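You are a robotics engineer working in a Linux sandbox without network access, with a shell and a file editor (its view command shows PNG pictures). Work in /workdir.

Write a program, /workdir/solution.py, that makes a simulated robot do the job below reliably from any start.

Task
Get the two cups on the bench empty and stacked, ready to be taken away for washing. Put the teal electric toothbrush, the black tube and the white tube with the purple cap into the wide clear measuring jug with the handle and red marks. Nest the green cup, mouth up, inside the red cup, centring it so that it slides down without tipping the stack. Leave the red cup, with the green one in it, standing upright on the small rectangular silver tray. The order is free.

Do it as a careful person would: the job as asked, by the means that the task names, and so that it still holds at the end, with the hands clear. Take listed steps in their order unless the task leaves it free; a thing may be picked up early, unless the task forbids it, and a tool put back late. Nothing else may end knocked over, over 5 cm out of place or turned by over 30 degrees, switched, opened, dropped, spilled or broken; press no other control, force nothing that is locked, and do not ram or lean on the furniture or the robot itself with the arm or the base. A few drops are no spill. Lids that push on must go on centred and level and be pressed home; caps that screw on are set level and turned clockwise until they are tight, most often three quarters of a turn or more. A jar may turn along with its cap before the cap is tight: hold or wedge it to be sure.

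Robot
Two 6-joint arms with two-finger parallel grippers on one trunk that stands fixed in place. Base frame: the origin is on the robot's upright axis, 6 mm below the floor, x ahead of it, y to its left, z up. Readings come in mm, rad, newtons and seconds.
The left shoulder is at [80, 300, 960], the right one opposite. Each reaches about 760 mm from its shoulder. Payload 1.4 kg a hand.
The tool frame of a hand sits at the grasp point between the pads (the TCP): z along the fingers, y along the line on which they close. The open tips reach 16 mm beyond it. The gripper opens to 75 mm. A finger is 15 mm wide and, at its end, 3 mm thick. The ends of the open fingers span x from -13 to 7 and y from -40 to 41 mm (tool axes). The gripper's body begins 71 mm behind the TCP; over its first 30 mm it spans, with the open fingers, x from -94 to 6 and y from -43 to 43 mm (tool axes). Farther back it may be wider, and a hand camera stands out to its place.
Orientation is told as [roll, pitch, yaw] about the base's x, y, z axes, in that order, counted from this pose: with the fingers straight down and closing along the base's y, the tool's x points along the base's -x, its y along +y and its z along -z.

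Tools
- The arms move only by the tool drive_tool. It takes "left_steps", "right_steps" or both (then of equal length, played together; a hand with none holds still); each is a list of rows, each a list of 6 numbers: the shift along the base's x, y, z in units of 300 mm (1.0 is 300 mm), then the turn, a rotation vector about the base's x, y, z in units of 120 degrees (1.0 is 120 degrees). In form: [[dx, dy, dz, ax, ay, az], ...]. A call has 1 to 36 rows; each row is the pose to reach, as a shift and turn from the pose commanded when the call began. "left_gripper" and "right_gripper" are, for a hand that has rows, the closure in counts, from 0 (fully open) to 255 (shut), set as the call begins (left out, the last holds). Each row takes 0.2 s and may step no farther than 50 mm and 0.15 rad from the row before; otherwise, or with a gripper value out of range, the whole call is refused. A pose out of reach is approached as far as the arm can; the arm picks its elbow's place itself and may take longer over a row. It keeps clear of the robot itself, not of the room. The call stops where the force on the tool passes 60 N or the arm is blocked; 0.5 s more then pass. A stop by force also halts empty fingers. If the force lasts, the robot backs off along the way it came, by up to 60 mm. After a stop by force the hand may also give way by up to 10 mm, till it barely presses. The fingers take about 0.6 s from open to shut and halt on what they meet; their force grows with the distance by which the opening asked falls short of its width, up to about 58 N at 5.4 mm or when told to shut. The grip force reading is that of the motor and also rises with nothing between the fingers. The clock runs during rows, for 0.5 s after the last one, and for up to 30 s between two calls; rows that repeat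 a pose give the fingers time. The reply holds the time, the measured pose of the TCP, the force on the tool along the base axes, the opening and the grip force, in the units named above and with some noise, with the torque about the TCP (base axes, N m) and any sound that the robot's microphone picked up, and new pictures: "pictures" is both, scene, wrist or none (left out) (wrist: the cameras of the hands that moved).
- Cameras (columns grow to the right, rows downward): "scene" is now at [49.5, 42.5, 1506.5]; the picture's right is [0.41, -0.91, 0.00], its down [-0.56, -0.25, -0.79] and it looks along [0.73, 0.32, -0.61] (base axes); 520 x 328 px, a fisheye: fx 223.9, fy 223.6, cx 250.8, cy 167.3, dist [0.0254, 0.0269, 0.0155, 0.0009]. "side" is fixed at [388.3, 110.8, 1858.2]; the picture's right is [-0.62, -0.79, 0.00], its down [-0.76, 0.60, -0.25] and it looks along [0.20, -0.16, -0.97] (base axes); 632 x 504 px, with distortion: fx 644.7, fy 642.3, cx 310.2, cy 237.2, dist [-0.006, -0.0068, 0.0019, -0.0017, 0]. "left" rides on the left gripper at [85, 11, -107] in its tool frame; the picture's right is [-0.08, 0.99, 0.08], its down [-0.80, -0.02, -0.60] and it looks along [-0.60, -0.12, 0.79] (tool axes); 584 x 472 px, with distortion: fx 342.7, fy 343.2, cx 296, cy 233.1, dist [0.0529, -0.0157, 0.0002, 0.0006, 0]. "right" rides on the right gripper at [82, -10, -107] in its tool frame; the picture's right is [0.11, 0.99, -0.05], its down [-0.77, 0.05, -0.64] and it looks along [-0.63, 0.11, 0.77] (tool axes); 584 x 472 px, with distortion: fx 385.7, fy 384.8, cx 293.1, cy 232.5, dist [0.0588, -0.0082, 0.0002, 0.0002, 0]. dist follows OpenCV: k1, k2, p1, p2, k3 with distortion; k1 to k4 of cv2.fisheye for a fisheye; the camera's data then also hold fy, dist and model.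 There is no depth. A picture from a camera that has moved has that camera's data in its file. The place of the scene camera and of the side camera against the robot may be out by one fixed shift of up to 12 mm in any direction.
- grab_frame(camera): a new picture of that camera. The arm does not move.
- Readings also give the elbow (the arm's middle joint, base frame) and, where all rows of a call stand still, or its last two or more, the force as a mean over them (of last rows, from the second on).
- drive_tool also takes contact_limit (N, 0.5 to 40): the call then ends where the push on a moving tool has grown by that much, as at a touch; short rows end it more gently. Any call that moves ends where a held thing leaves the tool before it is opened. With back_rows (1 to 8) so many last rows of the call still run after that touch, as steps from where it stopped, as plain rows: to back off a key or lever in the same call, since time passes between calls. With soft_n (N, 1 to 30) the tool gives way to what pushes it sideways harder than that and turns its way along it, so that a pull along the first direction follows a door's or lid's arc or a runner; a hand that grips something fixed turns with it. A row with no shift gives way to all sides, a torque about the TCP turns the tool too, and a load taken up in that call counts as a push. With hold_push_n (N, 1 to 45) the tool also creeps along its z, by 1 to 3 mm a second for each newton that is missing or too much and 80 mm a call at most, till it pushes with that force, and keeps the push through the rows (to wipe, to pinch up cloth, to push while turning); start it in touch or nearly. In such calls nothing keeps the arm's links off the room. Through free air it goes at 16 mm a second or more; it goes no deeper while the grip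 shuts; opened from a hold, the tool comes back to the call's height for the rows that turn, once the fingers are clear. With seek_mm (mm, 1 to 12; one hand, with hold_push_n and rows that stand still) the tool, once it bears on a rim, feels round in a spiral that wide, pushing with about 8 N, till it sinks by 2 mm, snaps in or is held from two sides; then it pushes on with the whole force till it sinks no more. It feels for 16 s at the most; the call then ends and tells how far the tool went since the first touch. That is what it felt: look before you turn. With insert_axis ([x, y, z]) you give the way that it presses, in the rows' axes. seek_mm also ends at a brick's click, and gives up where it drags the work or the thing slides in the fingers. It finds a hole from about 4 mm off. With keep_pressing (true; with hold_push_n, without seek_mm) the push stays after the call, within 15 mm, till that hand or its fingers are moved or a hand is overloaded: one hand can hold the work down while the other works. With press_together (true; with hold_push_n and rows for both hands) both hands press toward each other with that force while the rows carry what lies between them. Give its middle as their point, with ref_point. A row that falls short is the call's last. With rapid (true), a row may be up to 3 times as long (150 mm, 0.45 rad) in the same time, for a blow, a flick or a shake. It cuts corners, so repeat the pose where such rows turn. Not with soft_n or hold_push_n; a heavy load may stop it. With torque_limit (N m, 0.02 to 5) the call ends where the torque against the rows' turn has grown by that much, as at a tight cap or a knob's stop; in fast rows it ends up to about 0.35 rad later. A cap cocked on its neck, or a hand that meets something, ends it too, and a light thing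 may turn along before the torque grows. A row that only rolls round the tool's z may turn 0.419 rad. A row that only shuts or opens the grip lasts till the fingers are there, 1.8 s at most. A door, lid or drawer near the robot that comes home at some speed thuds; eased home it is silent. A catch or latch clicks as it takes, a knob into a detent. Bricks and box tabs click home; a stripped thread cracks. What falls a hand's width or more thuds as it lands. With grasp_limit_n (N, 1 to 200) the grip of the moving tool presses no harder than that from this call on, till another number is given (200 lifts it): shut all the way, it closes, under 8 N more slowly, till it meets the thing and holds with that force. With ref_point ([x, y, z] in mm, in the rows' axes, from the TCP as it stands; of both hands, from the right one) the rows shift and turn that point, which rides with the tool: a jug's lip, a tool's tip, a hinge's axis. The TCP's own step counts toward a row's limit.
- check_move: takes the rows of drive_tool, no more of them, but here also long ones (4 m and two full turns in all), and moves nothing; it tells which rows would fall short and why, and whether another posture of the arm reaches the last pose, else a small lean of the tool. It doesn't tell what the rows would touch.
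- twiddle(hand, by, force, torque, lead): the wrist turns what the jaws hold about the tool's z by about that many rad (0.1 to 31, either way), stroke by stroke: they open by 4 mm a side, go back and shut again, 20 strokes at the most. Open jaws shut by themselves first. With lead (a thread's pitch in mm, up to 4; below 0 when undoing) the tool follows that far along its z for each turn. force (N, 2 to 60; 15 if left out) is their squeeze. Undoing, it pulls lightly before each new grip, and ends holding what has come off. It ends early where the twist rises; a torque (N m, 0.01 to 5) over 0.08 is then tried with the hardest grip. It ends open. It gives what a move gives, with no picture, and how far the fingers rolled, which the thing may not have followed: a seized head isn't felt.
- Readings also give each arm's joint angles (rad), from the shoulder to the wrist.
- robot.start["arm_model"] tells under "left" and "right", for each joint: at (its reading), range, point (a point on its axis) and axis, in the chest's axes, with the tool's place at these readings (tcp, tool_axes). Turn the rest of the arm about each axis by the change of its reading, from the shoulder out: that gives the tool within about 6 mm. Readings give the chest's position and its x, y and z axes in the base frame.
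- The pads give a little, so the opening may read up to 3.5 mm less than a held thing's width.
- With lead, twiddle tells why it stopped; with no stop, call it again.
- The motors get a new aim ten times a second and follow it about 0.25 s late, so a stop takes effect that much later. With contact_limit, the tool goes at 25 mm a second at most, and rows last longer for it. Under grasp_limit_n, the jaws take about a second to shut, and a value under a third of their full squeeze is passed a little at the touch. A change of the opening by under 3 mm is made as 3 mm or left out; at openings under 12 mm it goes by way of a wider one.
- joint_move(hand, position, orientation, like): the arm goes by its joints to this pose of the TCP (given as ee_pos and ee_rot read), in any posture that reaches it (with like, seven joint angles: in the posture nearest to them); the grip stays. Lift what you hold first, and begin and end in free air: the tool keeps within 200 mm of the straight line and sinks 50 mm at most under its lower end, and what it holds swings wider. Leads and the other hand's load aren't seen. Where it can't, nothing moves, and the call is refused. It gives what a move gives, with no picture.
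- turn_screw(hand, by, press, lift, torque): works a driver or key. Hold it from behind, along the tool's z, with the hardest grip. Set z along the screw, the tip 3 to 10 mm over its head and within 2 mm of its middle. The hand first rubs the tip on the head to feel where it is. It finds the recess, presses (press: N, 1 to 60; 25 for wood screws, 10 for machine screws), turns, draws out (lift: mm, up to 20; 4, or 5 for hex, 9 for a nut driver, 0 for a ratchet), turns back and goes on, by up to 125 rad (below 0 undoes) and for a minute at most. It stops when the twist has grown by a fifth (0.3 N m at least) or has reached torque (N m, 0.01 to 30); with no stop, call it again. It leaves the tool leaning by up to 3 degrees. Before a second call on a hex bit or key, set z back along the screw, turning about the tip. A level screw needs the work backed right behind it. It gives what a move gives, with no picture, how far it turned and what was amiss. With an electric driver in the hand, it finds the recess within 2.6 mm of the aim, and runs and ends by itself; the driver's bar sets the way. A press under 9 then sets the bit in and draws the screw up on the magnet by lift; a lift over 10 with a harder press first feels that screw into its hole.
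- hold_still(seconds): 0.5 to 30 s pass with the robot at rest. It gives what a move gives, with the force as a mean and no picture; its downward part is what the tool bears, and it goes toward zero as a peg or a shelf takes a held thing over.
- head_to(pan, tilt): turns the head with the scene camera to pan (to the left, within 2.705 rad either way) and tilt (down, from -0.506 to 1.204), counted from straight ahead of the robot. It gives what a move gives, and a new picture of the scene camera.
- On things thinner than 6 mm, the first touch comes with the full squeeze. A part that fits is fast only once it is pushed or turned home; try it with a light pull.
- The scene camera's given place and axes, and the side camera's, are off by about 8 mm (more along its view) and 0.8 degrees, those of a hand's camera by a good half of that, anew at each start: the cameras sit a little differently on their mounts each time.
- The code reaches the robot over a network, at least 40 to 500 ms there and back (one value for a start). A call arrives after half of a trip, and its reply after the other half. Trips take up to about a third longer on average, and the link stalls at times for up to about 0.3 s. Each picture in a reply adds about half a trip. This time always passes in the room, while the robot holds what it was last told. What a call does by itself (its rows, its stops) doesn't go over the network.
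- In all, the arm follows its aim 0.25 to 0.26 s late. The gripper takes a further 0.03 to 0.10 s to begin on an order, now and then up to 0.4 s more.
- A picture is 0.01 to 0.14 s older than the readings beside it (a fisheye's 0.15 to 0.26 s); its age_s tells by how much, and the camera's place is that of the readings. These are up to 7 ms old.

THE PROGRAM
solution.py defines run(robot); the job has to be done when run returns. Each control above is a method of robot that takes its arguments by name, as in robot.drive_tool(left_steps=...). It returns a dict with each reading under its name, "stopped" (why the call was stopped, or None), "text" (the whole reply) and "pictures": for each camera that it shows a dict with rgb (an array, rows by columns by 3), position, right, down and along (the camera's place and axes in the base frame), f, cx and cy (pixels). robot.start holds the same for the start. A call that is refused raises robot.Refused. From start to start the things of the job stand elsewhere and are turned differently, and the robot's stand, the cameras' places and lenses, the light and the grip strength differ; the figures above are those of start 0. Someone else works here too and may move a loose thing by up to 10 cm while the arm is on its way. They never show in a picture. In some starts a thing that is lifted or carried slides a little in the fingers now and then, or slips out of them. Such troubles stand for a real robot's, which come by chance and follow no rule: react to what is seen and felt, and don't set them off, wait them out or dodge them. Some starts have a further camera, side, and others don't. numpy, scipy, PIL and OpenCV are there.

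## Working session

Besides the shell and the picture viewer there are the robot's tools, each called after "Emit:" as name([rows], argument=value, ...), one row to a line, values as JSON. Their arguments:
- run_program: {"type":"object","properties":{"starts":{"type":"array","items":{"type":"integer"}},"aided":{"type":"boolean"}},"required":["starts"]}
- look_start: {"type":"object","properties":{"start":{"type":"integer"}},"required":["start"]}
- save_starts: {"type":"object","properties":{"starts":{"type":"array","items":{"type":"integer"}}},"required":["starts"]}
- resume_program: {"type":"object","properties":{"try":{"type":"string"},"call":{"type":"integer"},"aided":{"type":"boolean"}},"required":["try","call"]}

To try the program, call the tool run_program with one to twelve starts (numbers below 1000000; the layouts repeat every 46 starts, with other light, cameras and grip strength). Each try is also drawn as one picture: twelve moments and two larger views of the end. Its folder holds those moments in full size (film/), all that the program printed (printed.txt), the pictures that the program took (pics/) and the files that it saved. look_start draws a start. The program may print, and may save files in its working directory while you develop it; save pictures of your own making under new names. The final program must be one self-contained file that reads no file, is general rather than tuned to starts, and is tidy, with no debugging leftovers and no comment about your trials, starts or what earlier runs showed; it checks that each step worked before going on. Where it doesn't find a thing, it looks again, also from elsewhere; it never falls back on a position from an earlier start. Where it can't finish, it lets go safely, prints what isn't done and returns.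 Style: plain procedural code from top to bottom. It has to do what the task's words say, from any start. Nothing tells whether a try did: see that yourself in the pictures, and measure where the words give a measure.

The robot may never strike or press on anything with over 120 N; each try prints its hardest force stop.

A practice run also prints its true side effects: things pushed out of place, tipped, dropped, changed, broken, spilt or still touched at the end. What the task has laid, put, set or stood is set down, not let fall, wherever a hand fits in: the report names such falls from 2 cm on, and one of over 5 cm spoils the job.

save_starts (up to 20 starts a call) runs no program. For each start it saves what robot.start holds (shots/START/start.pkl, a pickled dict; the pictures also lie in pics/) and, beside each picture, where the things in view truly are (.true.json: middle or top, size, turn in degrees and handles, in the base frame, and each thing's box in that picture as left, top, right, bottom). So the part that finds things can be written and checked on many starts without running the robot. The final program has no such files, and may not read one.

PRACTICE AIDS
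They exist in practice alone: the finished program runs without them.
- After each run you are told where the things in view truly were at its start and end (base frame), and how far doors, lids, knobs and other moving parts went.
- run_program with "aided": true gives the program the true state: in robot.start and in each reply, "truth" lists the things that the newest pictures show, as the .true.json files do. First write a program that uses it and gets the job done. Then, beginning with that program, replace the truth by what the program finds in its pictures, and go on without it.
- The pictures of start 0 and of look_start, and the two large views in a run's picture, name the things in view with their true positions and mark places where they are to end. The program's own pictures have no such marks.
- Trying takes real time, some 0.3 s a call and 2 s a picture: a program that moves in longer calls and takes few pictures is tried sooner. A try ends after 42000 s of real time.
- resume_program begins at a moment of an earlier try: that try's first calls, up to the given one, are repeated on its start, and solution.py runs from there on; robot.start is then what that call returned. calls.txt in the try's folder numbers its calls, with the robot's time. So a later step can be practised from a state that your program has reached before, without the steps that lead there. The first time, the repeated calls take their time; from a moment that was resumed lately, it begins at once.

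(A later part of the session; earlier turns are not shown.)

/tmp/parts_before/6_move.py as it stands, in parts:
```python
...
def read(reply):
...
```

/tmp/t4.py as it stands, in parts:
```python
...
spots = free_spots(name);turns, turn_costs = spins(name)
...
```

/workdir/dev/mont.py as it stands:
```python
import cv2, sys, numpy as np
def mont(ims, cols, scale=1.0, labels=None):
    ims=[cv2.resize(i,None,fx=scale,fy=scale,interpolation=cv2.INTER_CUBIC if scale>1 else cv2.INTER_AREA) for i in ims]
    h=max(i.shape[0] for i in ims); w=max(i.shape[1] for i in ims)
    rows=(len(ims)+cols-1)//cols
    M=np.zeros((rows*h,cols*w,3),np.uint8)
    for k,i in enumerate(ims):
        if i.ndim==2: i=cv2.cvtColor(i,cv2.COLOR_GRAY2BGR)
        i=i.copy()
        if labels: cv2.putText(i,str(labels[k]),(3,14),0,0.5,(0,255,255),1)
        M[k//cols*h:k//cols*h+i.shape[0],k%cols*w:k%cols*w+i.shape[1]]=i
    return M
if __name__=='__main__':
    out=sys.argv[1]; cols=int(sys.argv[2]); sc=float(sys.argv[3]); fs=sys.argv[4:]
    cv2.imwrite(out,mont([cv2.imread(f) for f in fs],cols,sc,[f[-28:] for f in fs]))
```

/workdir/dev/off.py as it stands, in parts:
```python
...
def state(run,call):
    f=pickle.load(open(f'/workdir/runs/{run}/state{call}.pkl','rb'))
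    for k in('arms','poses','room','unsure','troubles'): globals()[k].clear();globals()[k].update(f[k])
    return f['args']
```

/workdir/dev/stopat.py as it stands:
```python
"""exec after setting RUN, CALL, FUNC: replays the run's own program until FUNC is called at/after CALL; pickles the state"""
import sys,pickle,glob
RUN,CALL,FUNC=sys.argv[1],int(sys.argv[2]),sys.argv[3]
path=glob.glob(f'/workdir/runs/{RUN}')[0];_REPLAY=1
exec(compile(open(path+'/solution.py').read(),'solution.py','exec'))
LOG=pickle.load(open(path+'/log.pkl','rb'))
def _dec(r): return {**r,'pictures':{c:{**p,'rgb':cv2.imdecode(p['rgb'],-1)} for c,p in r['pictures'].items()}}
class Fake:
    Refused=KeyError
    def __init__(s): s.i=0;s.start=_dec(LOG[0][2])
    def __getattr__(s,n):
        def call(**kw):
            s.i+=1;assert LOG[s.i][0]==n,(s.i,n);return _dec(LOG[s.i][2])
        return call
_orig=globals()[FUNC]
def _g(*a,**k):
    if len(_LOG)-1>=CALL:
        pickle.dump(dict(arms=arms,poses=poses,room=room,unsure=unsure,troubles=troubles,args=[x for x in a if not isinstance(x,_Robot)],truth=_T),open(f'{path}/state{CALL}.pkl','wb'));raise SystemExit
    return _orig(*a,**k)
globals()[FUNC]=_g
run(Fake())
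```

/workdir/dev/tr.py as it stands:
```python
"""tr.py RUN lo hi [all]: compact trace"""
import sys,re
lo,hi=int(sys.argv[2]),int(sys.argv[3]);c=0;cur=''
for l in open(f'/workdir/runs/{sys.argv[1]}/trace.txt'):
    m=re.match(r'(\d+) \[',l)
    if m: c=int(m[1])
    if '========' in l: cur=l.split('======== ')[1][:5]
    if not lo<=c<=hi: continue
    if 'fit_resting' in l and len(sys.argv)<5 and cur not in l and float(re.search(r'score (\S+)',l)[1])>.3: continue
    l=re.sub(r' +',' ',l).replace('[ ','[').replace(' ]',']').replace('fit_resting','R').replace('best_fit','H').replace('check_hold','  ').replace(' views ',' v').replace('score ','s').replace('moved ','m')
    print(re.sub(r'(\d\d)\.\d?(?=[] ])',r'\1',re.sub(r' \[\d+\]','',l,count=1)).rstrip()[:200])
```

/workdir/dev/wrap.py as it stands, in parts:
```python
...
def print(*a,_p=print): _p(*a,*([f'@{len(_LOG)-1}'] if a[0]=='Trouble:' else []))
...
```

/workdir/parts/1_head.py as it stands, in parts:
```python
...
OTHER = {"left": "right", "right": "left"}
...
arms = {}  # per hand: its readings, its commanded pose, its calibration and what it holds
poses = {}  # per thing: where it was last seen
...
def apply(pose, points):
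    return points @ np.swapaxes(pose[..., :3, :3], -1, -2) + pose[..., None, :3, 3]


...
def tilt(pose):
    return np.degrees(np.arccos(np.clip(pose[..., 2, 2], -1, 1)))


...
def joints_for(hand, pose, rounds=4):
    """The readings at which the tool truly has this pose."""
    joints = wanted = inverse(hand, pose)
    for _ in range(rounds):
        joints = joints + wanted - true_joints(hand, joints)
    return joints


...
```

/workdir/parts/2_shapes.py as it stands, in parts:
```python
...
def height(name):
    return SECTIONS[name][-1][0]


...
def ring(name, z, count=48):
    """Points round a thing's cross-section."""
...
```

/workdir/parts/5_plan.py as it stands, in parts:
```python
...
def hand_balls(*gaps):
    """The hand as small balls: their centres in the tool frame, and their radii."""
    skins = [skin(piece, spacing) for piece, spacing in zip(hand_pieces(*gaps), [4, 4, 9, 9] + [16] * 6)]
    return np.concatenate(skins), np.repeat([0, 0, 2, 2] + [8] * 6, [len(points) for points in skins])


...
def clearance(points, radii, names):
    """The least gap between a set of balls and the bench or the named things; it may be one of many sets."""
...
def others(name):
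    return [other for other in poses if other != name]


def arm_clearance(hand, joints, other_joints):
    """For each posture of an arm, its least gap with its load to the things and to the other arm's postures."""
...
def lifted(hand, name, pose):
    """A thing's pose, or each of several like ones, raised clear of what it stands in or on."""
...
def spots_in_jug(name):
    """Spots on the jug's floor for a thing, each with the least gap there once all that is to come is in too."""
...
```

Emit:
run_program(starts=[93,109,74,75,107,122,127,110], aided=true)

```text
start 93: the program ran to its end; ended at 1150 s after 375 calls; force stops 0; side effects: none; picture: runs/051_start93/film.png
truly, at the start (base frame, mm): electric toothbrush middle [533.0, 84.0, 920.0], turned 77.0 degrees; measuring jug middle [537.0, -179.0, 884.0], turned -174.0 degrees; face wash tube middle [661.0, 96.0, 912.0], turned 68.0 degrees; hair gel tube middle [567.0, 5.0, 874.0], turned -127.0 degrees; rinse mug middle [533.0, 84.0, 854.0], turned 77.0 degrees; red cup middle [661.0, 96.0, 859.0], turned 68.0 degrees; jewellery tray middle [545.0, 248.0, 820.0], turned -46.0 degrees; toothbrush button middle [550.0, 80.0, 912.0], slid to -0.0 (shut 0.0, open 3.0); toothbrush head middle [540.0, 82.0, 1017.0], turned to 0.0 degrees (shut 0.0, open 360.0); silver locket middle [629.0, 496.0, 818.0], turned 88.0 degrees; polish drawer middle [641.0, 413.0, 690.0], slid to 0.0 (shut 0.0, open 240.0); wide middle drawer middle [618.0, -89.0, 708.0], slid to 0.0 (shut 0.0, open 240.0); lipstick cap middle [764.0, -215.0, 863.0], turned -92.0 degrees; lipstick middle [764.0, -215.0, 845.0], turned -92.0 degrees; red nail tips middle [785.0, -291.0, 825.0], turned -92.0 degrees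; roller drawer middle [598.0, -591.0, 690.0], slid to 0.0 (shut 0.0, open 240.0)
truly, at the end (base frame, mm): electric toothbrush middle [558.0, -202.0, 919.0], turned 117.0 degrees; measuring jug middle [536.0, -179.0, 884.0], turned -174.0 degrees; face wash tube middle [524.0, -177.0, 911.0], turned 57.0 degrees; hair gel tube middle [566.0, -168.0, 878.0], turned 115.0 degrees; rinse mug middle [546.0, 252.0, 863.0], turned 88.0 degrees; red cup middle [546.0, 252.0, 863.0], turned 87.0 degrees; jewellery tray middle [546.0, 248.0, 820.0], turned -46.0 degrees; toothbrush head middle [565.0, -199.0, 1016.0], turned to 0.0 degrees (shut 0.0, open 360.0); toothbrush button middle [574.0, -194.0, 911.0], slid to -0.0 (shut 0.0, open 3.0); gold bangle middle [626.0, 417.0, 817.0], turned 88.0 degrees
truly, parts that move: toothbrush button slides from 0 (shut) to 3 (open) mm: -0 at the start, -0 to -0 on the way, -0 at the end; toothbrush head turns from 0 (shut) to 360 (open) degrees: 0 at the start, 0 to 0 on the way, 0 at the end; polish drawer slides from 0 (shut) to 240 (open) mm: 0 at the start, 0 to 0 on the way, 0 at the end; wide middle drawer slides from 0 (shut) to 240 (open) mm: 0 at the start, 0 to 0 on the way, 0 at the end; roller drawer slides from 0 (shut) to 240 (open) mm: 0 at the start, 0 to 0 on the way, 0 at the end; hair dryer switch turns from 0 (shut) to 50 (open) degrees: -0 at the start, -0 to -0 on the way, -0 at the end
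Done.

start 109: the program ran to its end; ended at 2337 s after 848 calls; force stops 0; side effects: none; picture: runs/051_start109/film.png
truly, at the start (base frame, mm): electric toothbrush middle [564.0, 82.0, 928.0], turned 101.0 degrees; measuring jug middle [663.0, -208.0, 892.0], turned 96.0 degrees; face wash tube middle [694.0, 54.0, 919.0], turned 83.0 degrees; hair gel tube middle [543.0, -146.0, 882.0], turned -166.0 degrees; rinse mug middle [564.0, 82.0, 862.0], turned 101.0 degrees; red cup middle [694.0, 54.0, 867.0], turned 83.0 degrees; jewellery tray middle [749.0, 227.0, 827.0], turned 104.0 degrees; gold bangle middle [627.0, 373.0, 824.0], turned 92.0 degrees; toothbrush button middle [582.0, 85.0, 919.0], slid to -0.0 (shut 0.0, open 3.0); toothbrush head middle [572.0, 83.0, 1024.0], turned to 0.0 degrees (shut 0.0, open 360.0); polish drawer middle [642.0, 371.0, 698.0], slid to 0.0 (shut 0.0, open 240.0); wide middle drawer middle [624.0, -132.0, 716.0], slid to 30.3 (shut 0.0, open 240.0); lipstick cap middle [808.0, -247.0, 871.0], turned -88.0 degrees; lipstick middle [808.0, -247.0, 853.0], turned -88.0 degrees; brush drawer middle [642.0, 371.0, 548.0], slid to 0.0 (shut 0.0, open 240.0); water beaker middle [822.0, 354.0, 884.0], turned 92.0 degrees
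truly, at the end (base frame, mm): electric toothbrush middle [649.0, -203.0, 927.0], turned 59.0 degrees; measuring jug middle [663.0, -208.0, 892.0], turned 96.0 degrees; face wash tube middle [652.0, -246.0, 918.0], turned 149.0 degrees; hair gel tube middle [683.0, -220.0, 886.0], turned -85.0 degrees; rinse mug middle [753.0, 236.0, 871.0], turned -116.0 degrees; red cup middle [752.0, 236.0, 871.0], turned 135.0 degrees; jewellery tray middle [750.0, 227.0, 827.0], turned 104.0 degrees; toothbrush head middle [656.0, -207.0, 1023.0], turned to 0.0 degrees (shut 0.0, open 360.0); toothbrush button middle [665.0, -213.0, 918.0], slid to -0.0 (shut 0.0, open 3.0); gold bangle middle [627.0, 373.0, 824.0], turned 92.0 degrees; silver locket middle [625.0, 453.0, 825.0], turned 92.0 degrees
truly, parts that move: toothbrush button slides from 0 (shut) to 3 (open) mm: -0 at the start, -0 to -0 on the way, -0 at the end; toothbrush head turns from 0 (shut) to 360 (open) degrees: 0 at the start, 0 to 0 on the way, 0 at the end; polish drawer slides from 0 (shut) to 240 (open) mm: 0 at the start, 0 to 0 on the way, 0 at the end; wide middle drawer slides from 0 (shut) to 240 (open) mm: 30.3 at the start, 30.3 to 30.3 on the way, 30.3 at the end; brush drawer slides from 0 (shut) to 240 (open) mm: 0 at the start, 0 to 0 on the way, 0 at the end; hair dryer switch turns from 0 (shut) to 50 (open) degrees: -0 at the start, -0 to -0 on the way, -0 at the end; wax heat dial turns from 0 (shut) to 140 (open) degrees: 0 at the start, 0 to 0 on the way, 0 at the end; cleaner start button slides from 0 (shut) to 3 (open) mm: -0 at the start, -0 to -0 on the way, -0 at the end
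Trouble: the red cup slipped out of the fingers @323
Trouble: the left arm can't reach @676
Trouble: the green cup slipped out of the fingers @690
Trouble: the green cup slipped out of the fingers @728
Done.

start 74: the program ran to its end; ended at 1202 s after 410 calls; force stops 0; side effects: none; picture: runs/051_start74/film.png
truly, at the start (base frame, mm): electric toothbrush middle [562.0, -22.0, 934.0], turned 105.0 degrees; measuring jug middle [618.0, -298.0, 898.0], turned -81.0 degrees; face wash tube middle [715.0, -74.0, 925.0], turned 82.0 degrees; hair gel tube middle [527.0, -172.0, 888.0], turned 129.0 degrees; rinse mug middle [562.0, -23.0, 868.0], turned 105.0 degrees; red cup middle [715.0, -74.0, 873.0], turned 82.0 degrees; jewellery tray middle [601.0, 209.0, 833.0], turned 118.0 degrees; gold bangle middle [612.0, 360.0, 830.0], turned 88.0 degrees; silver locket middle [615.0, 440.0, 831.0], turned 88.0 degrees; polish drawer middle [627.0, 357.0, 703.0], slid to 0.0 (shut 0.0, open 240.0); wide middle drawer middle [606.0, -145.0, 722.0], slid to 0.0 (shut 0.0, open 240.0); lipstick cap middle [727.0, -206.0, 877.0], turned -117.0 degrees; lipstick middle [727.0, -206.0, 859.0], turned -117.0 degrees; red nail tips middle [739.0, -385.0, 839.0], turned -139.0 degrees; toothbrush head middle [569.0, -21.0, 1030.0], turned to 0.0 degrees (shut 0.0, open 360.0); brush drawer middle [627.0, 357.0, 553.0], slid to 0.0 (shut 0.0, open 240.0)
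truly, at the end (base frame, mm): electric toothbrush middle [605.0, -305.0, 933.0], turned 149.0 degrees; measuring jug middle [618.0, -298.0, 898.0], turned -81.0 degrees; face wash tube middle [600.0, -263.0, 924.0], turned 42.0 degrees; hair gel tube middle [636.0, -283.0, 892.0], turned 96.0 degrees; rinse mug middle [601.0, 212.0, 877.0], turned 123.0 degrees; red cup middle [601.0, 212.0, 877.0], turned 121.0 degrees; jewellery tray middle [601.0, 209.0, 833.0], turned 118.0 degrees; toothbrush head middle [609.0, -299.0, 1029.0], turned to 0.0 degrees (shut 0.0, open 360.0); toothbrush button middle [615.0, -290.0, 924.0], slid to -0.0 (shut 0.0, open 3.0); gold bangle middle [612.0, 360.0, 830.0], turned 88.0 degrees; silver locket middle [615.0, 440.0, 831.0], turned 88.0 degrees; lipstick cap middle [727.0, -206.0, 877.0], turned -117.0 degrees; lipstick middle [727.0, -206.0, 859.0], turned -117.0 degrees
truly, parts that move: polish drawer slides from 0 (shut) to 240 (open) mm: 0 at the start, 0 to 0 on the way, 0 at the end; wide middle drawer slides from 0 (shut) to 240 (open) mm: 0 at the start, 0 to 0 on the way, 0 at the end; toothbrush head turns from 0 (shut) to 360 (open) degrees: 0 at the start, 0 to 0 on the way, 0 at the end; brush drawer slides from 0 (shut) to 240 (open) mm: 0 at the start, 0 to 0 on the way, 0 at the end; toothbrush button slides from 0 (shut) to 3 (open) mm: -0 at the start, -0 to -0 on the way, -0 at the end; hair dryer switch turns from 0 (shut) to 50 (open) degrees: -0 at the start, -0 to -0 on the way, -0 at the end; wax heat dial turns from 0 (shut) to 140 (open) degrees: 0 at the start, 0 to 0 on the way, 0 at the end; cleaner start button slides from 0 (shut) to 3 (open) mm: -0 at the start, -0 to -0 on the way, -0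 at the end
Trouble: the black tube slipped out of the fingers @169
Done.

start 75: the program ran to its end; ended at 916 s after 327 calls; force stops 0; side effects: none; picture: runs/051_start75/film.png
truly, at the start (base frame, mm): electric toothbrush middle [504.0, 133.0, 936.0], turned 105.0 degrees; measuring jug middle [637.0, -161.0, 900.0], turned 105.0 degrees; face wash tube middle [649.0, 92.0, 927.0], turned 96.0 degrees; hair gel tube middle [485.0, 64.0, 890.0], turned 120.0 degrees; rinse mug middle [504.0, 133.0, 870.0], turned 105.0 degrees; red cup middle [649.0, 92.0, 875.0], turned 96.0 degrees; jewellery tray middle [490.0, 296.0, 835.0], turned 77.0 degrees; toothbrush button middle [521.0, 137.0, 927.0], slid to -0.0 (shut 0.0, open 3.0); toothbrush head middle [511.0, 135.0, 1032.0], turned to 0.0 degrees (shut 0.0, open 360.0); gold bangle middle [575.0, 468.0, 832.0], turned 92.0 degrees; polish drawer middle [551.0, 464.0, 705.0], slid to 39.2 (shut 0.0, open 240.0); silver locket middle [573.0, 547.0, 833.0], turned 92.0 degrees; roller drawer middle [624.0, -539.0, 705.0], slid to 0.0 (shut 0.0, open 240.0); wide middle drawer middle [607.0, -37.0, 724.0], slid to 0.0 (shut 0.0, open 240.0); lipstick cap middle [761.0, -152.0, 878.0], turned -88.0 degrees; water beaker middle [772.0, 427.0, 892.0], turned 92.0 degrees
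truly, at the end (base frame, mm): electric toothbrush middle [623.0, -153.0, 935.0], turned 69.0 degrees; measuring jug middle [637.0, -161.0, 900.0], turned 105.0 degrees; face wash tube middle [623.0, -195.0, 926.0], turned 124.0 degrees; hair gel tube middle [655.0, -171.0, 894.0], turned 95.0 degrees; rinse mug middle [496.0, 306.0, 879.0], turned 120.0 degrees; red cup middle [496.0, 305.0, 879.0], turned -168.0 degrees; jewellery tray middle [498.0, 296.0, 835.0], turned 76.0 degrees; toothbrush head middle [630.0, -156.0, 1031.0], turned to 0.0 degrees (shut 0.0, open 360.0); toothbrush button middle [639.0, -160.0, 926.0], slid to -0.0 (shut 0.0, open 3.0); gold bangle middle [575.0, 468.0, 832.0], turned 92.0 degrees; silver locket middle [573.0, 547.0, 833.0], turned 92.0 degrees
truly, parts that move: toothbrush button slides from 0 (shut) to 3 (open) mm: -0 at the start, -0 to -0 on the way, -0 at the end; toothbrush head turns from 0 (shut) to 360 (open) degrees: 0 at the start, 0 to 0 on the way, 0 at the end; polish drawer slides from 0 (shut) to 240 (open) mm: 39.2 at the start, 39.2 to 39.2 on the way, 39.2 at the end; roller drawer slides from 0 (shut) to 240 (open) mm: 0 at the start, 0 to 0 on the way, 0 at the end; wide middle drawer slides from 0 (shut) to 240 (open) mm: 0 at the start, 0 to 0 on the way, 0 at the end; hair dryer switch turns from 0 (shut) to 50 (open) degrees: -0 at the start, -0 to -0 on the way, -0 at the end; wax heat dial turns from 0 (shut) to 140 (open) degrees: 0 at the start, 0 to 0 on the way, 0 at the end
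Done.

start 107: the program ran to its end; ended at 1244 s after 364 calls; force stops 0; side effects: none; picture: runs/051_start107/film.png
truly, at the start (base frame, mm): electric toothbrush middle [544.0, -25.0, 936.0], turned 91.0 degrees; measuring jug middle [665.0, -267.0, 900.0], turned -82.0 degrees; face wash tube middle [655.0, -5.0, 928.0], turned 92.0 degrees; hair gel tube middle [596.0, -145.0, 890.0], turned 2.0 degrees; rinse mug middle [544.0, -25.0, 871.0], turned 91.0 degrees; red cup middle [655.0, -5.0, 876.0], turned 92.0 degrees; jewellery tray middle [625.0, 298.0, 836.0], turned -106.0 degrees; gold bangle middle [626.0, 439.0, 833.0], turned 88.0 degrees; hair roller middle [565.0, -457.0, 700.0], turned -87.0 degrees; polish drawer middle [604.0, 437.0, 706.0], slid to 36.9 (shut 0.0, open 240.0); silver locket middle [628.0, 519.0, 834.0], turned 88.0 degrees; hair roller middle [566.0, -504.0, 702.0], turned -87.0 degrees; toothbrush head middle [551.0, -25.0, 1033.0], turned to 0.0 degrees (shut 0.0, open 360.0); hair roller middle [557.0, -553.0, 700.0], turned -92.0 degrees; wide middle drawer middle [626.0, -67.0, 724.0], slid to 0.0 (shut 0.0, open 240.0); roller drawer middle [570.0, -568.0, 706.0], slid to 42.0 (shut 0.0, open 240.0)
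truly, at the end (base frame, mm): electric toothbrush middle [642.0, -265.0, 935.0], turned 54.0 degrees; measuring jug middle [665.0, -267.0, 900.0], turned -82.0 degrees; face wash tube middle [674.0, -2.0, 928.0], turned 101.0 degrees; hair gel tube middle [669.0, -246.0, 894.0], turned -81.0 degrees; rinse mug middle [544.0, -25.0, 871.0], turned 91.0 degrees; red cup middle [662.0, -4.0, 876.0], turned 92.0 degrees; jewellery tray middle [625.0, 298.0, 836.0], turned -106.0 degrees; toothbrush head middle [648.0, -269.0, 1032.0], turned to 0.0 degrees (shut 0.0, open 360.0); toothbrush button middle [656.0, -275.0, 927.0], slid to -0.0 (shut 0.0, open 3.0); gold bangle middle [626.0, 439.0, 833.0], turned 88.0 degrees; silver locket middle [628.0, 519.0, 834.0], turned 88.0 degrees; lipstick cap middle [742.0, -172.0, 879.0], turned -52.0 degrees
truly, parts that move: polish drawer slides from 0 (shut) to 240 (open) mm: 36.9 at the start, 36.9 to 36.9 on the way, 36.9 at the end; toothbrush head turns from 0 (shut) to 360 (open) degrees: 0 at the start, 0 to 0 on the way, 0 at the end; wide middle drawer slides from 0 (shut) to 240 (open) mm: 0 at the start, 0 to 0 on the way, 0 at the end; roller drawer slides from 0 (shut) to 240 (open) mm: 42 at the start, 42 to 42 on the way, 42 at the end; toothbrush button slides from 0 (shut) to 3 (open) mm: -0 at the start, -0 to -0 on the way, -0 at the end; wax heat dial turns from 0 (shut) to 140 (open) degrees: 0 at the start, 0 to 0 on the way, 0 at the end; hair dryer switch turns from 0 (shut) to 50 (open) degrees: -0 at the start, -0 to -0 on the way, -0 at the end
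Trouble: the white tube slipped out of the fingers @71
Trouble: the toothbrush doesn't go in @226
Trouble: the right arm finds no free way @284
Trouble: the right arm finds no free way @287
Trouble: the right arm finds no free way @289
Trouble: the right arm finds no free way @291
Trouble: the right arm finds no free way @293
Trouble: the right arm finds no free way @295
Trouble: the right arm finds no free way @297
Trouble: the right arm finds no free way @299
Trouble: the right arm finds no free way @301
Trouble: the right arm finds no free way @303
Trouble: the right arm finds no free way @303
Trouble: the right arm finds no free way @303
Trouble: the right arm finds no free way @303
Trouble: the right arm finds no free way @303
Trouble: the right arm finds no free way @303
Trouble: the right arm finds no free way @303
Trouble: the right arm finds no free way @303
Trouble: the right arm finds no free way @303
Trouble: the right arm finds no free way @303
Trouble: the right arm finds no free way @303
Not done: the black tube in the jug, the red cup in the tray, the green cup in the red cup

start 122: the program ran to its end; ended at 1155 s after 454 calls; force stops 0; side effects: none; picture: runs/051_start122/film.png
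truly, at the start (base frame, mm): electric toothbrush middle [537.0, -13.0, 925.0], turned 78.0 degrees; measuring jug middle [633.0, -220.0, 889.0], turned 103.0 degrees; face wash tube middle [665.0, -57.0, 916.0], turned 100.0 degrees; hair gel tube middle [489.0, -137.0, 879.0], turned 171.0 degrees; rinse mug middle [537.0, -13.0, 859.0], turned 78.0 degrees; red cup middle [665.0, -57.0, 864.0], turned 100.0 degrees; jewellery tray middle [714.0, 120.0, 824.0], turned 71.0 degrees; gold bangle middle [641.0, 314.0, 821.0], turned 85.0 degrees; silver locket middle [648.0, 394.0, 822.0], turned 85.0 degrees; wide middle drawer middle [609.0, -190.0, 713.0], slid to 0.0 (shut 0.0, open 240.0); polish drawer middle [656.0, 310.0, 695.0], slid to 0.0 (shut 0.0, open 240.0); toothbrush head middle [544.0, -14.0, 1021.0], turned to 0.0 degrees (shut 0.0, open 360.0); lipstick cap middle [749.0, -323.0, 868.0], turned -95.0 degrees; lipstick middle [749.0, -323.0, 850.0], turned -95.0 degrees; red nail tips middle [767.0, -400.0, 830.0], turned -95.0 degrees; plum nail tips middle [754.0, -540.0, 830.0], turned -95.0 degrees
truly, at the end (base frame, mm): electric toothbrush middle [619.0, -212.0, 924.0], turned 51.0 degrees; measuring jug middle [633.0, -220.0, 889.0], turned 103.0 degrees; face wash tube middle [621.0, -255.0, 915.0], turned 144.0 degrees; hair gel tube middle [653.0, -230.0, 883.0], turned 100.0 degrees; rinse mug middle [719.0, 100.0, 868.0], turned 122.0 degrees; red cup middle [718.0, 101.0, 868.0], turned 122.0 degrees; jewellery tray middle [722.0, 117.0, 824.0], turned 72.0 degrees; toothbrush head middle [625.0, -217.0, 1020.0], turned to 0.0 degrees (shut 0.0, open 360.0); toothbrush button middle [633.0, -223.0, 915.0], slid to -0.0 (shut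 0.0, open 3.0); gold bangle middle [641.0, 314.0, 821.0], turned 85.0 degrees; silver locket middle [648.0, 394.0, 822.0], turned 85.0 degrees; lipstick cap middle [749.0, -323.0, 868.0], turned -95.0 degrees
truly, parts that move: wide middle drawer slides from 0 (shut) to 240 (open) mm: 0 at the start, 0 to 0 on the way, 0 at the end; polish drawer slides from 0 (shut) to 240 (open) mm: 0 at the start, 0 to 0 on the way, 0 at the end; toothbrush head turns from 0 (shut) to 360 (open) degrees: 0 at the start, 0 to 0 on the way, 0 at the end; toothbrush button slides from 0 (shut) to 3 (open) mm: -0 at the start, -0 to -0 on the way, -0 at the end; hair dryer switch turns from 0 (shut) to 50 (open) degrees: -0 at the start, -0 to -0 on the way, -0 at the end; wax heat dial turns from 0 (shut) to 140 (open) degrees: 0 at the start, 0 to 0 on the way, 0 at the end; roller heater switch turns from 0 (shut) to 50 (open) degrees: -0 at the start, -0 to -0 on the way, -0 at the end; cleaner start button slides from 0 (shut) to 3 (open) mm: -0 at the start, -0 to -0 on the way, -0 at the end
Trouble: the black tube slipped out of the fingers @164
Trouble: the green cup slipped out of the fingers @355
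Done.

start 127: the program ran to its end; ended at 1170 s after 420 calls; force stops 0; side effects: none; picture: runs/051_start127/film.png
truly, at the start (base frame, mm): electric toothbrush middle [547.0, -86.0, 935.0], turned 105.0 degrees; measuring jug middle [583.0, -395.0, 899.0], turned -147.0 degrees; face wash tube middle [662.0, -123.0, 927.0], turned 85.0 degrees; hair gel tube middle [593.0, -219.0, 889.0], turned 5.0 degrees; rinse mug middle [547.0, -86.0, 869.0], turned 105.0 degrees; red cup middle [662.0, -123.0, 874.0], turned 85.0 degrees; jewellery tray middle [602.0, 132.0, 835.0], turned 84.0 degrees; gold bangle middle [631.0, 350.0, 832.0], turned 86.0 degrees; silver locket middle [636.0, 430.0, 833.0], turned 86.0 degrees; wide middle drawer middle [575.0, -153.0, 723.0], slid to 38.7 (shut 0.0, open 240.0); toothbrush head middle [554.0, -84.0, 1032.0], turned to 0.0 degrees (shut 0.0, open 360.0); lipstick cap middle [701.0, -269.0, 878.0], turned -63.0 degrees; lipstick middle [701.0, -269.0, 860.0], turned -63.0 degrees; polish drawer middle [646.0, 346.0, 705.0], slid to 0.0 (shut 0.0, open 240.0); brush drawer middle [603.0, 349.0, 555.0], slid to 43.8 (shut 0.0, open 240.0); eye pencil middle [569.0, 285.0, 523.0], turned -96.0 degrees
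truly, at the end (base frame, mm): electric toothbrush middle [589.0, -359.0, 934.0], turned 74.0 degrees; measuring jug middle [583.0, -395.0, 899.0], turned -147.0 degrees; face wash tube middle [576.0, -402.0, 926.0], turned 128.0 degrees; hair gel tube middle [615.0, -389.0, 893.0], turned -95.0 degrees; rinse mug middle [603.0, 111.0, 878.0], turned 136.0 degrees; red cup middle [603.0, 111.0, 878.0], turned 61.0 degrees; jewellery tray middle [606.0, 132.0, 835.0], turned 86.0 degrees; toothbrush head middle [597.0, -361.0, 1031.0], turned to 0.0 degrees (shut 0.0, open 360.0); gold bangle middle [631.0, 350.0, 832.0], turned 86.0 degrees; lipstick cap middle [701.0, -269.0, 878.0], turned -63.0 degrees; silver locket middle [636.0, 430.0, 833.0], turned 86.0 degrees; lipstick middle [701.0, -269.0, 860.0], turned -63.0 degrees; wide middle drawer middle [575.0, -153.0, 723.0], slid to 38.7 (shut 0.0, open 240.0)
truly, parts that move: wide middle drawer slides from 0 (shut) to 240 (open) mm: 38.7 at the start, 38.7 to 38.7 on the way, 38.7 at the end; toothbrush head turns from 0 (shut) to 360 (open) degrees: 0 at the start, 0 to 0 on the way, 0 at the end; polish drawer slides from 0 (shut) to 240 (open) mm: 0 at the start, 0 to 0 on the way, 0 at the end; brush drawer slides from 0 (shut) to 240 (open) mm: 43.8 at the start, 43.8 to 43.8 on the way, 43.8 at the end; roller drawer slides from 0 (shut) to 240 (open) mm: 31.7 at the start, 31.7 to 31.7 on the way, 31.7 at the end; toothbrush button slides from 0 (shut) to 3 (open) mm: -0 at the start, -0 to -0 on the way, -0 at the end; hair dryer switch turns from 0 (shut) to 50 (open) degrees: -0 at the start, -0 to -0 on the way, -0 at the end; wax heat dial turns from 0 (shut) to 140 (open) degrees: 0 at the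 start, 0 to 0 on the way, 0 at the end
Done.

start 110: the program ran to its end; ended at 870 s after 336 calls; force stops 0; side effects: none; picture: runs/051_start110/film.png
truly, at the start (base frame, mm): electric toothbrush middle [564.0, 96.0, 932.0], turned 101.0 degrees; measuring jug middle [589.0, -158.0, 896.0], turned 151.0 degrees; face wash tube middle [689.0, 105.0, 924.0], turned 108.0 degrees; hair gel tube middle [581.0, 12.0, 886.0], turned -39.0 degrees; rinse mug middle [564.0, 96.0, 866.0], turned 101.0 degrees; red cup middle [689.0, 105.0, 871.0], turned 108.0 degrees; jewellery tray middle [670.0, 246.0, 832.0], turned -122.0 degrees; gold bangle middle [620.0, 431.0, 829.0], turned 90.0 degrees; toothbrush head middle [572.0, 98.0, 1029.0], turned to 0.0 degrees (shut 0.0, open 360.0); silver locket middle [621.0, 510.0, 830.0], turned 90.0 degrees; polish drawer middle [636.0, 428.0, 702.0], slid to 0.0 (shut 0.0, open 240.0); wide middle drawer middle [634.0, -75.0, 720.0], slid to 0.0 (shut 0.0, open 240.0); roller drawer middle [606.0, -577.0, 702.0], slid to 27.8 (shut 0.0, open 240.0); lipstick cap middle [785.0, -195.0, 875.0], turned -90.0 degrees; lipstick middle [785.0, -195.0, 857.0], turned -90.0 degrees; lip pencil middle [577.0, 317.0, 520.0], turned -90.0 degrees
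truly, at the end (base frame, mm): electric toothbrush middle [604.0, -193.0, 931.0], turned 127.0 degrees; measuring jug middle [589.0, -158.0, 896.0], turned 151.0 degrees; face wash tube middle [578.0, -167.0, 923.0], turned 123.0 degrees; hair gel tube middle [617.0, -159.0, 890.0], turned -63.0 degrees; rinse mug middle [669.0, 245.0, 875.0], turned 103.0 degrees; red cup middle [670.0, 246.0, 875.0], turned 140.0 degrees; jewellery tray middle [670.0, 246.0, 832.0], turned -122.0 degrees; toothbrush head middle [612.0, -189.0, 1028.0], turned to 0.0 degrees (shut 0.0, open 360.0); gold bangle middle [620.0, 431.0, 829.0], turned 90.0 degrees; silver locket middle [621.0, 510.0, 830.0], turned 90.0 degrees
truly, parts that move: toothbrush head turns from 0 (shut) to 360 (open) degrees: 0 at the start, 0 to 0 on the way, 0 at the end; polish drawer slides from 0 (shut) to 240 (open) mm: 0 at the start, 0 to 0 on the way, 0 at the end; wide middle drawer slides from 0 (shut) to 240 (open) mm: 0 at the start, 0 to 0 on the way, 0 at the end; roller drawer slides from 0 (shut) to 240 (open) mm: 27.8 at the start, 27.8 to 27.8 on the way, 27.8 at the end; toothbrush button slides from 0 (shut) to 3 (open) mm: -0 at the start, -0 to -0 on the way, -0 at the end; hair dryer switch turns from 0 (shut) to 50 (open) degrees: -0 at the start, -0 to -0 on the way, -0 at the end; wax heat dial turns from 0 (shut) to 140 (open) degrees: 0 at the start, 0 to 0 on the way, 0 at the end; cleaner start button slides from 0 (shut) to 3 (open) mm: -0 at the start, -0 to -0 on the way, -0 at the end
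Done.
```

```bash
cd /workdir; python3 dev/tr.py 051_start107 205 290 | cut -c1-220
```

```text
206 H tooth [544 -23 1024] tilt 1.1 err [-0. 1.8 -2.5] ttilt 1 s0.51 m6.1 v2
206    True gap 6.5 hold [-0.3 -2.3 168] h64 p90
215 H tooth [635 -241 1093] tilt 2.5 err [1.7 -2.6 1.1] ttilt 2 s0.57 m6.7 v3
215    True gap 6.5 hold [-0.7 0.4 164] h66 p91
222 H tooth [670 -270 1087] tilt 0.7 err [2. -1.3 1.8] ttilt 1 s0.51 m1.9 v2
222    False gap 6.5 hold [-0.7 0.4 164] h66 p91
223 glide right miss [1.5 0.2 26] [-0.1 -4.3 -0.] lead [-0.1 -0.5 -0.2 -1.9 -0.1 0.2] F [-0.1, -0.1, 3.5]
223 settle right miss [1.5 0.2 26] [-0.1 -4.3 -0.] lead [-0.1 -0.4 -0.2 -1.4 -0. 0.1] F [-0.1, -0.1, 3.5]
225 H tooth [675 -271 1058] tilt 4.4 err [2.2 -1.2 0.8] ttilt 5 s0.50 m1.9 v2
225    False gap 6.5 hold [-0.7 0.4 164] h66 p91
226 glide right miss [0.7 0.4 -7.2] [0.1 1.7 0.1] lead [-0.1 -0.4 -0.2 -1.4 -0. 0.1] F [-1.1, 0.7, -3.4]
Trouble: the toothbrush doesn't go in @226
234 H tooth [668 -271 1089] tilt 1.0 err [1.4 -0.9 1.] ttilt 0 s0.54 m1.2 v3
234    True gap 6.5 hold [-0.2 1.1 164] h67 p90
240 H tooth [640 -262 1087] tilt 0.3 err [0.8 1. 2.5] ttilt 1 s0.52 m1.3 v2
240    False gap 6.5 hold [-0.2 1.1 164] h67 p90
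243 H tooth [639 -262 1031] tilt 0.3 err [0.3 1.1 2.7] ttilt 1 s0.49 m1.3 v2
243    False gap 6.5 hold [-0.2 1.1 164] h67 p90
247 H tooth [641 -264 942] tilt 0.2 err [0.5 -1. 0.8] ttilt 1 s0.28 m1.3 v2
247    False gap 6.5 hold [-0.2 1.1 164] h67 p90
249 set_fingers right 16 -> 15 F 0.1
253 R tooth [643 -264 933] tilt 0.0 err [2.1 -0.3 2.3] ttilt 0 s0.64 m3.8 v2
253 plan_move ======== black tube right cost 9.5 width 55 [658 -4.2 1004] h2 p85 stop None
263 R black [654 -7.1 925] tilt 0.0 err [-0.6 -2.9 1.1] ttilt 0 dyaw -1 s0.55 m2.8 v3
266 R black [654 -7.5 924] tilt 0.0 err [-0.4 -3.3 1.] ttilt 0 dyaw -1 s0.58 m0.4 v2
271 set_fingers right 0 -> 56 F 16.6
272 glide right miss [0.9 0.5 -8.5] [-0.7 1.3 0.] lead [0. -0.5 -0.3 -1.1 0. 0.] F [-6.0, -3.7, -3.6]
275 settle right miss [0.7 -0.6 -5.3] [-0.2 0.8 -0.3] lead [-0. -1.4 0.7 -2.4 -0. -0.] F [3.4, 3.2, -2.1]
277 H black [654 -7.9 1031] tilt 1.4 err [-0.2 -2.7 3.2] ttilt 1 dyaw -1 s0.66 m2.1 v2
277    False gap 56 hold [1.3 -2.8 173] h-90 p85
284 H black [674 -265 1085] tilt 0.8 err [-1. -2. 1.9] ttilt 1 dyaw -0 s0.68 m3.1 v3
284    True gap 56 hold [0.4 -4.3 172] h-94 p85
Trouble: the right arm finds no free way @284
Trouble: the right arm finds no free way @287
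Trouble: the right arm finds no free way @289
```

View /workdir/runs/051_start107/film.png

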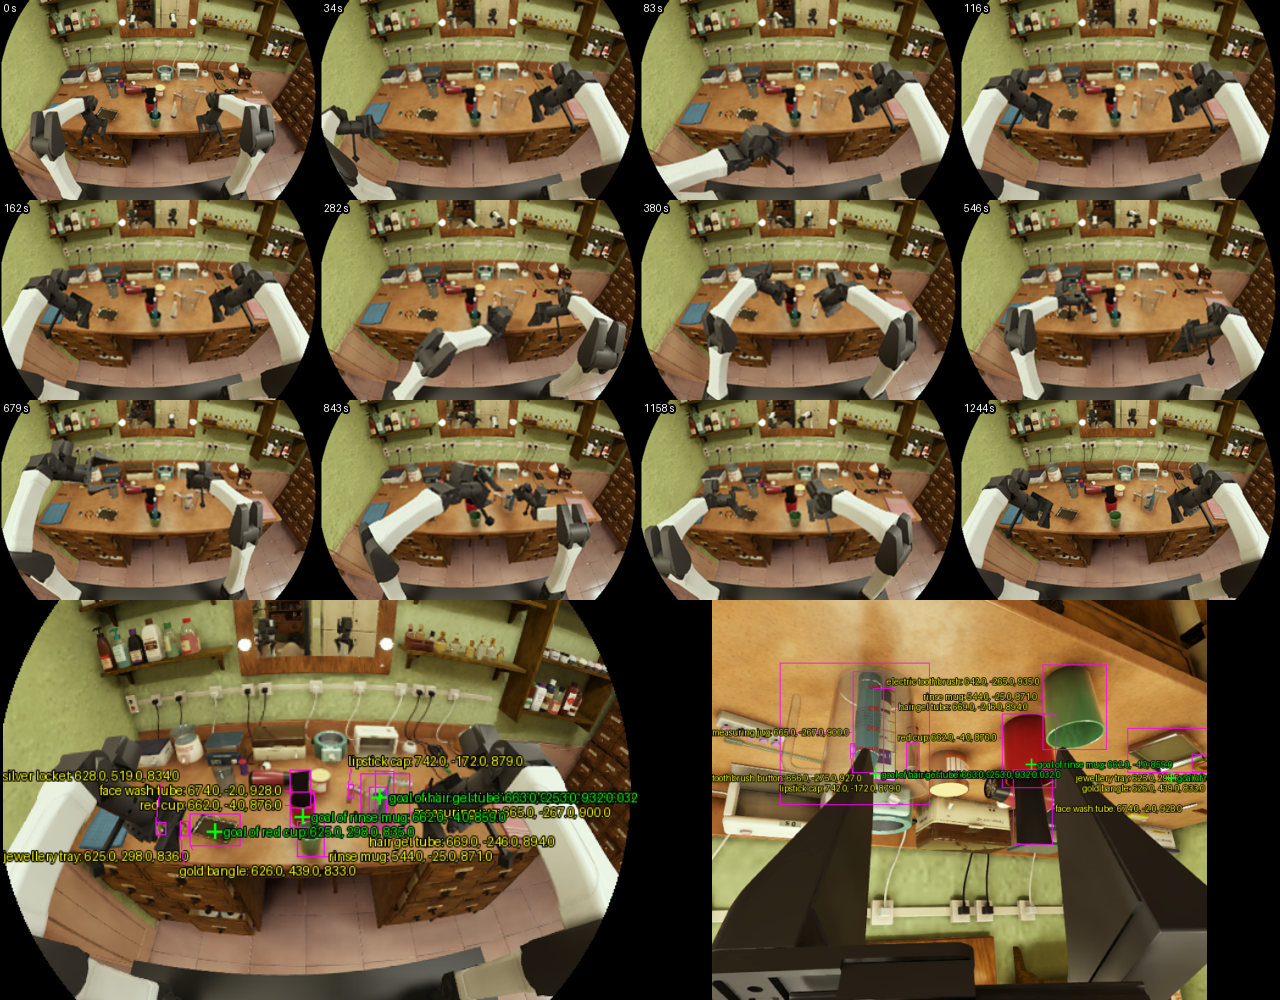

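```bash
cd /workdir; python3 dev/tr.py 051_start107 50 216 | grep -v "gap\|glide\|settle" | cut -c1-200; python3 dev/tr.py 051_start107 214 216 all| cut -c1-200;  python3 dev/tr.py 051_start107 233 235 all| cut -c1-200; python3 dev/tr.py 051_start107 283 285 all| cut -c1-200; (OMP_NUM_THREADS=1 python3 dev/stopat.py 051_start107 284 lower >/dev/null &  OMP_NUM_THREADS=1 python3 dev/stopat.py 051_start107 215 confirm > /dev/null; wait)
```

```text
54 calibrate 4484
54 H red c [654 -3.8 870] tilt 0.0 err [-0.4 1.2 -5.1] ttilt 0 s0.49 m43 v20
54 R red c [654 -3.9 870] tilt 0.0 err [-0.4 1.1 -5.1] ttilt 0 s0.49 m3.1 v20
54 R green [543 -24 867] tilt 0.0 err [-0.6 0.4 -3.2] ttilt 0 s0.38 m4.5 v20
54 R black [654 -4.4 925] tilt 0.0 err [-0.6 0.6 -2.7] ttilt 0 dyaw 0 s0.70 m6.7 v20
54 R tooth [543 -24 933] tilt 0.0 err [-0.2 0.6 -2.5] ttilt 0 s0.65 m2.1 v20
54 R white [595 -144 888] tilt 0.0 err [-0.2 0.5 -1.9] ttilt 0 dyaw 0 s0.64 m3.7 v20
54 R jug [663 -251 898] tilt 0.0 err [-0.1 1.3 -1.7] ttilt 0 s0.45 m3.9 v20
54 R tray [625 298 828] tilt 0.0 err [0.9 0.9 -7.1] ttilt 0 s0.63 m3.9 v20
54 survey bench 823 gauge [-0.5 0.8 -4.1]
54 plan_move ======== white tube left cost 26 width 27 [595 -144 901] h-6 p75 stop [570 105]
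55 set_fingers left 49 -> 49 F 0.0
63 R white [596 -143 887] tilt 0.0 err [1.3 0.8 1.8] ttilt 0 dyaw -0 s0.53 m1.6 v3
68 R white [596 -145 889] tilt 0.0 err [0.8 -1.2 3.7] ttilt 0 dyaw -1 s0.46 m2.8 v2
70 set_fingers left 0 -> 24 F 2.6
71 STOP stopped in row 7 (left hand): the held thing left the tool; the commanded pose is now the measured one ['left_ft_force: [1.9, -3.4, -0.2]', 'left_mean force: [0.94, -1.55, -2.1]', 'left_grip_f
Trouble: the white tube slipped out of the fingers @71
72 set_fingers left 21 -> 20 F 0.1
85 R white [595 -145 887] tilt 0.0 err [0.8 0.3 1.8] ttilt 0 dyaw -0 s0.57 m3.6 v6
85 plan_move ======== white tube left cost 24 width 28 [595 -145 900] h-15 p70 stop [570 105]
86 set_fingers left 50 -> 49 F 0.1
88 R white [595 -145 887] tilt 0.0 err [0.7 1. 2.] ttilt 0 dyaw -1 s0.67 m0.6 v1
94 R white [595 -146 888] tilt 0.0 err [1.2 0. 2.5] ttilt 0 dyaw -1 s0.56 m0.9 v3
99 R white [596 -146 889] tilt 0.0 err [1.7 -0.2 3.2] ttilt 0 dyaw -2 s0.41 m0.9 v2
101 set_fingers left 0 -> 23 F 4.7
104 H white [598 -149 916] tilt 1.0 err [1.7 -0.6 4.] ttilt 1 dyaw -4 s0.40 m0.5 v2
115 H white [572 104 916] tilt 1.5 err [0.8 -1.7 3.3] ttilt 2 dyaw -1 s0.58 m1.3 v3
116 travel left miss [4.3 -0.1 5.5] [-0.1 -1.3 0.1] lead [0. -0.5 -0.3 -1.1 0. 0.] F [-5.3, -0.4, -0.6]
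121 H white [569 103 907] tilt 0.5 err [-0.1 -2.2 3.8] ttilt 1 dyaw -2 s0.55 m0.5 v2
124 H white [569 104 904] tilt 0.7 err [0.7 -1.8 2.9] ttilt 1 dyaw -1 s0.54 m0.5 v2
128 H white [569 103 896] tilt 0.6 err [0.1 -2.1 3.7] ttilt 1 dyaw -1 s0.50 m0.3 v2
130 set_fingers left 33 -> 33 F 0.1
133 R white [569 104 888] tilt 0.0 err [-1. -1.2 2.9] ttilt 0 dyaw -1 s0.53 m3.1 v2
133 came_along False 0.30
136 R white [569 104 888] tilt 0.0 err [-0.9 -1.4 2.9] ttilt 0 dyaw -1 s0.55 m2.9 v2
136 plan_move ======== white tube right cost 14 width 47 [569 104 942] h29 p60 stop None
137 set_fingers right 69 -> 69 F 0.1
146 R white [571 103 888] tilt 0.0 err [0.7 -2. 2.6] ttilt 0 dyaw 2 s0.56 m1.7 v3
149 R white [571 103 888] tilt 0.0 err [0.6 -2.1 2.4] ttilt 0 dyaw 3 s0.41 m0.2 v2
151 set_fingers right 0 -> 45 F 3.7
154 H white [572 104 913] tilt 0.6 err [1.2 -1.8 1.7] ttilt 1 dyaw 3 s0.42 m0.3 v2
164 H white [658 -249 1054] tilt 15 err [1.4 -2.2 3.2] ttilt 16 dyaw 3 s0.46 m5.2 v3
168 H white [654 -251 1043] tilt 13 err [0.7 -1.7 3.2] ttilt 14 dyaw 6 s0.42 m8.7 v2
173 H white [661 -250 997] tilt 5.8 err [1. -1.8 3.7] ttilt 7 dyaw 3 s0.37 m9.6 v2
179 H white [670 -250 916] tilt 7.1 err [-0.4 -3. 3.] ttilt 3 dyaw 5 s0.26 m13 v2
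181 set_fingers right 54 -> 54 F 0.1
184 R white [665 -249 892] tilt 0.0 err [0.7 -0.9 3.] ttilt 0 dyaw 1 s0.52 m12 v2
184 came_along False 0.17
187 R white [668 -245 899] tilt 0.0 err [3.8 2.8 9.3] ttilt 0 dyaw 2 s0.48 m10 v2
187 plan_move ======== toothbrush right cost 2.7 width 8 [543 -24 993] h64 p90 stop None
188 set_fingers right 30 -> 28 F 0.1
197 R tooth [543 -24 934] tilt 0.0 err [-0.3 0. 2.3] ttilt 0 s0.58 m0.9 v3
201 R tooth [544 -24 935] tilt 0.0 err [0.7 -0.5 3.4] ttilt 0 s0.52 m1.6 v2
203 set_fingers right 0 -> 6.5 F 45.7
206 H tooth [544 -23 1024] tilt 1.1 err [-0. 1.8 -2.5] ttilt 1 s0.51 m6.1 v2
215 H tooth [635 -241 1093] tilt 2.5 err [1.7 -2.6 1.1] ttilt 2 s0.57 m6.7 v3
215 H tooth [635 -241 1093] tilt 2.5 err [1.7 -2.6 1.1] ttilt 2 s0.57 m6.7 v3
215    True gap 6.5 hold [-0.7 0.4 164] h66 p91
215 R red c [651 -2.2 871] tilt 0.0 err [-3.2 2. -0.1] ttilt 0 s0.62 m3.8 v3
215 R green [541 -22 868] tilt 0.0 err [-2. 1.8 1.9] ttilt 0 s0.46 m3.0 v3
215 R black [651 -2.2 925] tilt 0.0 err [-3. 2. 1.8] ttilt 0 dyaw -0 s0.53 m3.6 v3
215 R white [660 -241 897] tilt 0.0 err [-4.6 6.8 7.3] ttilt 0 dyaw 2 s0.55 m9.5 v3
215 R jug [660 -251 898] tilt 0.0 err [-1.9 1. 2.6] ttilt 0 s0.53 m1.2 v3
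215 R jug [660 -250 896] tilt 0.0 err [-2. 1.6 1.1] ttilt 0 s0.53 m6.3 v3
234 H tooth [668 -271 1089] tilt 1.0 err [1.4 -0.9 1.] ttilt 0 s0.54 m1.2 v3
234    True gap 6.5 hold [-0.2 1.1 164] h67 p90
234 R white [658 -244 894] tilt 0.0 err [-3.9 3.5 5.] ttilt 0 dyaw 1 s0.59 m4.3 v3
234 R jug [661 -252 899] tilt 0.0 err [-1.6 0.1 3.3] ttilt 0 s0.51 m1.2 v3
234 R jug [661 -253 897] tilt 0.0 err [-0.9 -0.8 1.7] ttilt 0 s0.51 m5.8 v3
284 H black [674 -265 1085] tilt 0.8 err [-1. -2. 1.9] ttilt 1 dyaw -0 s0.68 m3.1 v3
284    True gap 56 hold [0.4 -4.3 172] h-94 p85
284 R red c [652 -5. 870] tilt 0.0 err [-1.9 -0.8 -1.1] ttilt 0 s0.72 m2.4 v3
284 R green [541 -25 868] tilt 0.0 err [-2. -0.7 1.1] ttilt 0 s0.42 m2.0 v3
284 R tooth [639 -263 932] tilt 0.0 err [-2.1 0.5 1.2] ttilt 0 s0.67 m4.5 v3
284 R white [664 -242 893] tilt 0.0 err [-4.5 2.8 3.4] ttilt 0 dyaw -1 s0.50 m6.1 v3
284 R jug [660 -252 898] tilt 0.0 err [-2.5 0.3 3.] ttilt 0 s0.54 m1.0 v3
284 R jug [660 -253 896] tilt 0.0 err [-2.2 -1.3 0.8] ttilt 0 s0.55 m2.4 v3
Trouble: the right arm finds no free way @284
```

```bash
cd /workdir; python3 dev/tr.py 051_start107 154 184 | cut -c1-200; cat > /tmp/g.py <<'E'
exec(open('/workdir/dev/off.py').read())
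hand,target=state('051_start107',284)
arm=arms[hand];name=arm['held']
for n in poses: print(n,poses[n][:3,3],tilt(poses[n]))
print(target[:3,3]); spots,gaps=spots_in_jug(name);print(gaps.max())
hover=lifted(hand,name,target);goal=joints_for(hand,hover@arm['hold'])
print(arm_clearance(hand,np.array([arm['joints'],goal]),arms[OTHER[hand]]['joints']))
pts,r=hand_balls(arm['gap']);load=np.concatenate([ring(name,z,16) for z in np.linspace(0,height(name),12)])
for o in others(name): print(o,clearance(apply(hover@arm['hold'],pts),r,[o]),clearance(apply(hover,load),0,[o]))
for s,g in sorted(zip(spots[:,:2,3].tolist(),gaps),key=lambda a:-a[1])[:12]: print(np.round(s),round(g,1))
E
python3 /tmp/g.py
```

```text
154 H white [572 104 913] tilt 0.6 err [1.2 -1.8 1.7] ttilt 1 dyaw 3 s0.42 m0.3 v2
154    False gap 45 hold [-1.9 0.7 117] h90 p60
164 H white [658 -249 1054] tilt 15 err [1.4 -2.2 3.2] ttilt 16 dyaw 3 s0.46 m5.2 v3
164    True gap 45 hold [-1.1 2.3 116] h91 p61
168 H white [654 -251 1043] tilt 13 err [0.7 -1.7 3.2] ttilt 14 dyaw 6 s0.42 m8.7 v2
168    False gap 45 hold [-1.1 2.3 116] h91 p61
171 settle right miss [0.5 0.3 2.] [-0. -0.2 -0.1] lead [-0.1 -0.4 -0. -1.2 -0.2 0.1] F [0.5, 1.1, 0.3]
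173 H white [661 -250 997] tilt 5.8 err [1. -1.8 3.7] ttilt 7 dyaw 3 s0.37 m9.6 v2
173    False gap 45 hold [-1.1 2.3 116] h91 p61
179 H white [670 -250 916] tilt 7.1 err [-0.4 -3. 3.] ttilt 3 dyaw 5 s0.26 m13 v2
179    False gap 45 hold [-1.1 2.3 116] h91 p61
181 set_fingers right 54 -> 54 F 0.1
184 R white [665 -249 892] tilt 0.0 err [0.7 -0.9 3.] ttilt 0 dyaw 1 s0.52 m12 v2
184 came_along False 0.17
red cup [654.6  -3.9 823.4] 0.0
green cup [543.4 -24.6 825.3] 0.0
black tube [ 673.3 -265.1  990.8] 0.7753379230494933
toothbrush [ 639.4 -263.7  828.5] 0.0
white tube [ 664.  -242.5  830.3] 8.537736462515939e-07
jug [ 660.  -252.1  826.4] 0.0
jug handle [ 672.4 -345.8  826.4] 0.0
tray [625.9 298.9 822.7] 0.0
[ 639.3 -240.1  831.4]
-11.232860707117908
[ 5.9 -5.4]
red cup 50.0 50.0
green cup 50.0 50.0
toothbrush 50.0 -5.388067923064373
white tube 50.0 35.269314527546484
jug 50.0 20.0
jug handle 50.0 50.0
tray 50.0 50.0
[ 660. -276.] -11.2
[ 639. -240.] -12.2
[ 681. -264.] -12.4
[ 683. -260.] -12.8
[ 665. -276.] -13.6
[ 678. -268.] -14.2
[ 684. -255.] -14.2
[ 642. -236.] -14.5
[ 660. -272.] -14.6
[ 655. -276.] -14.8
[ 674. -272.] -15.1
[ 670. -274.] -15.1
```

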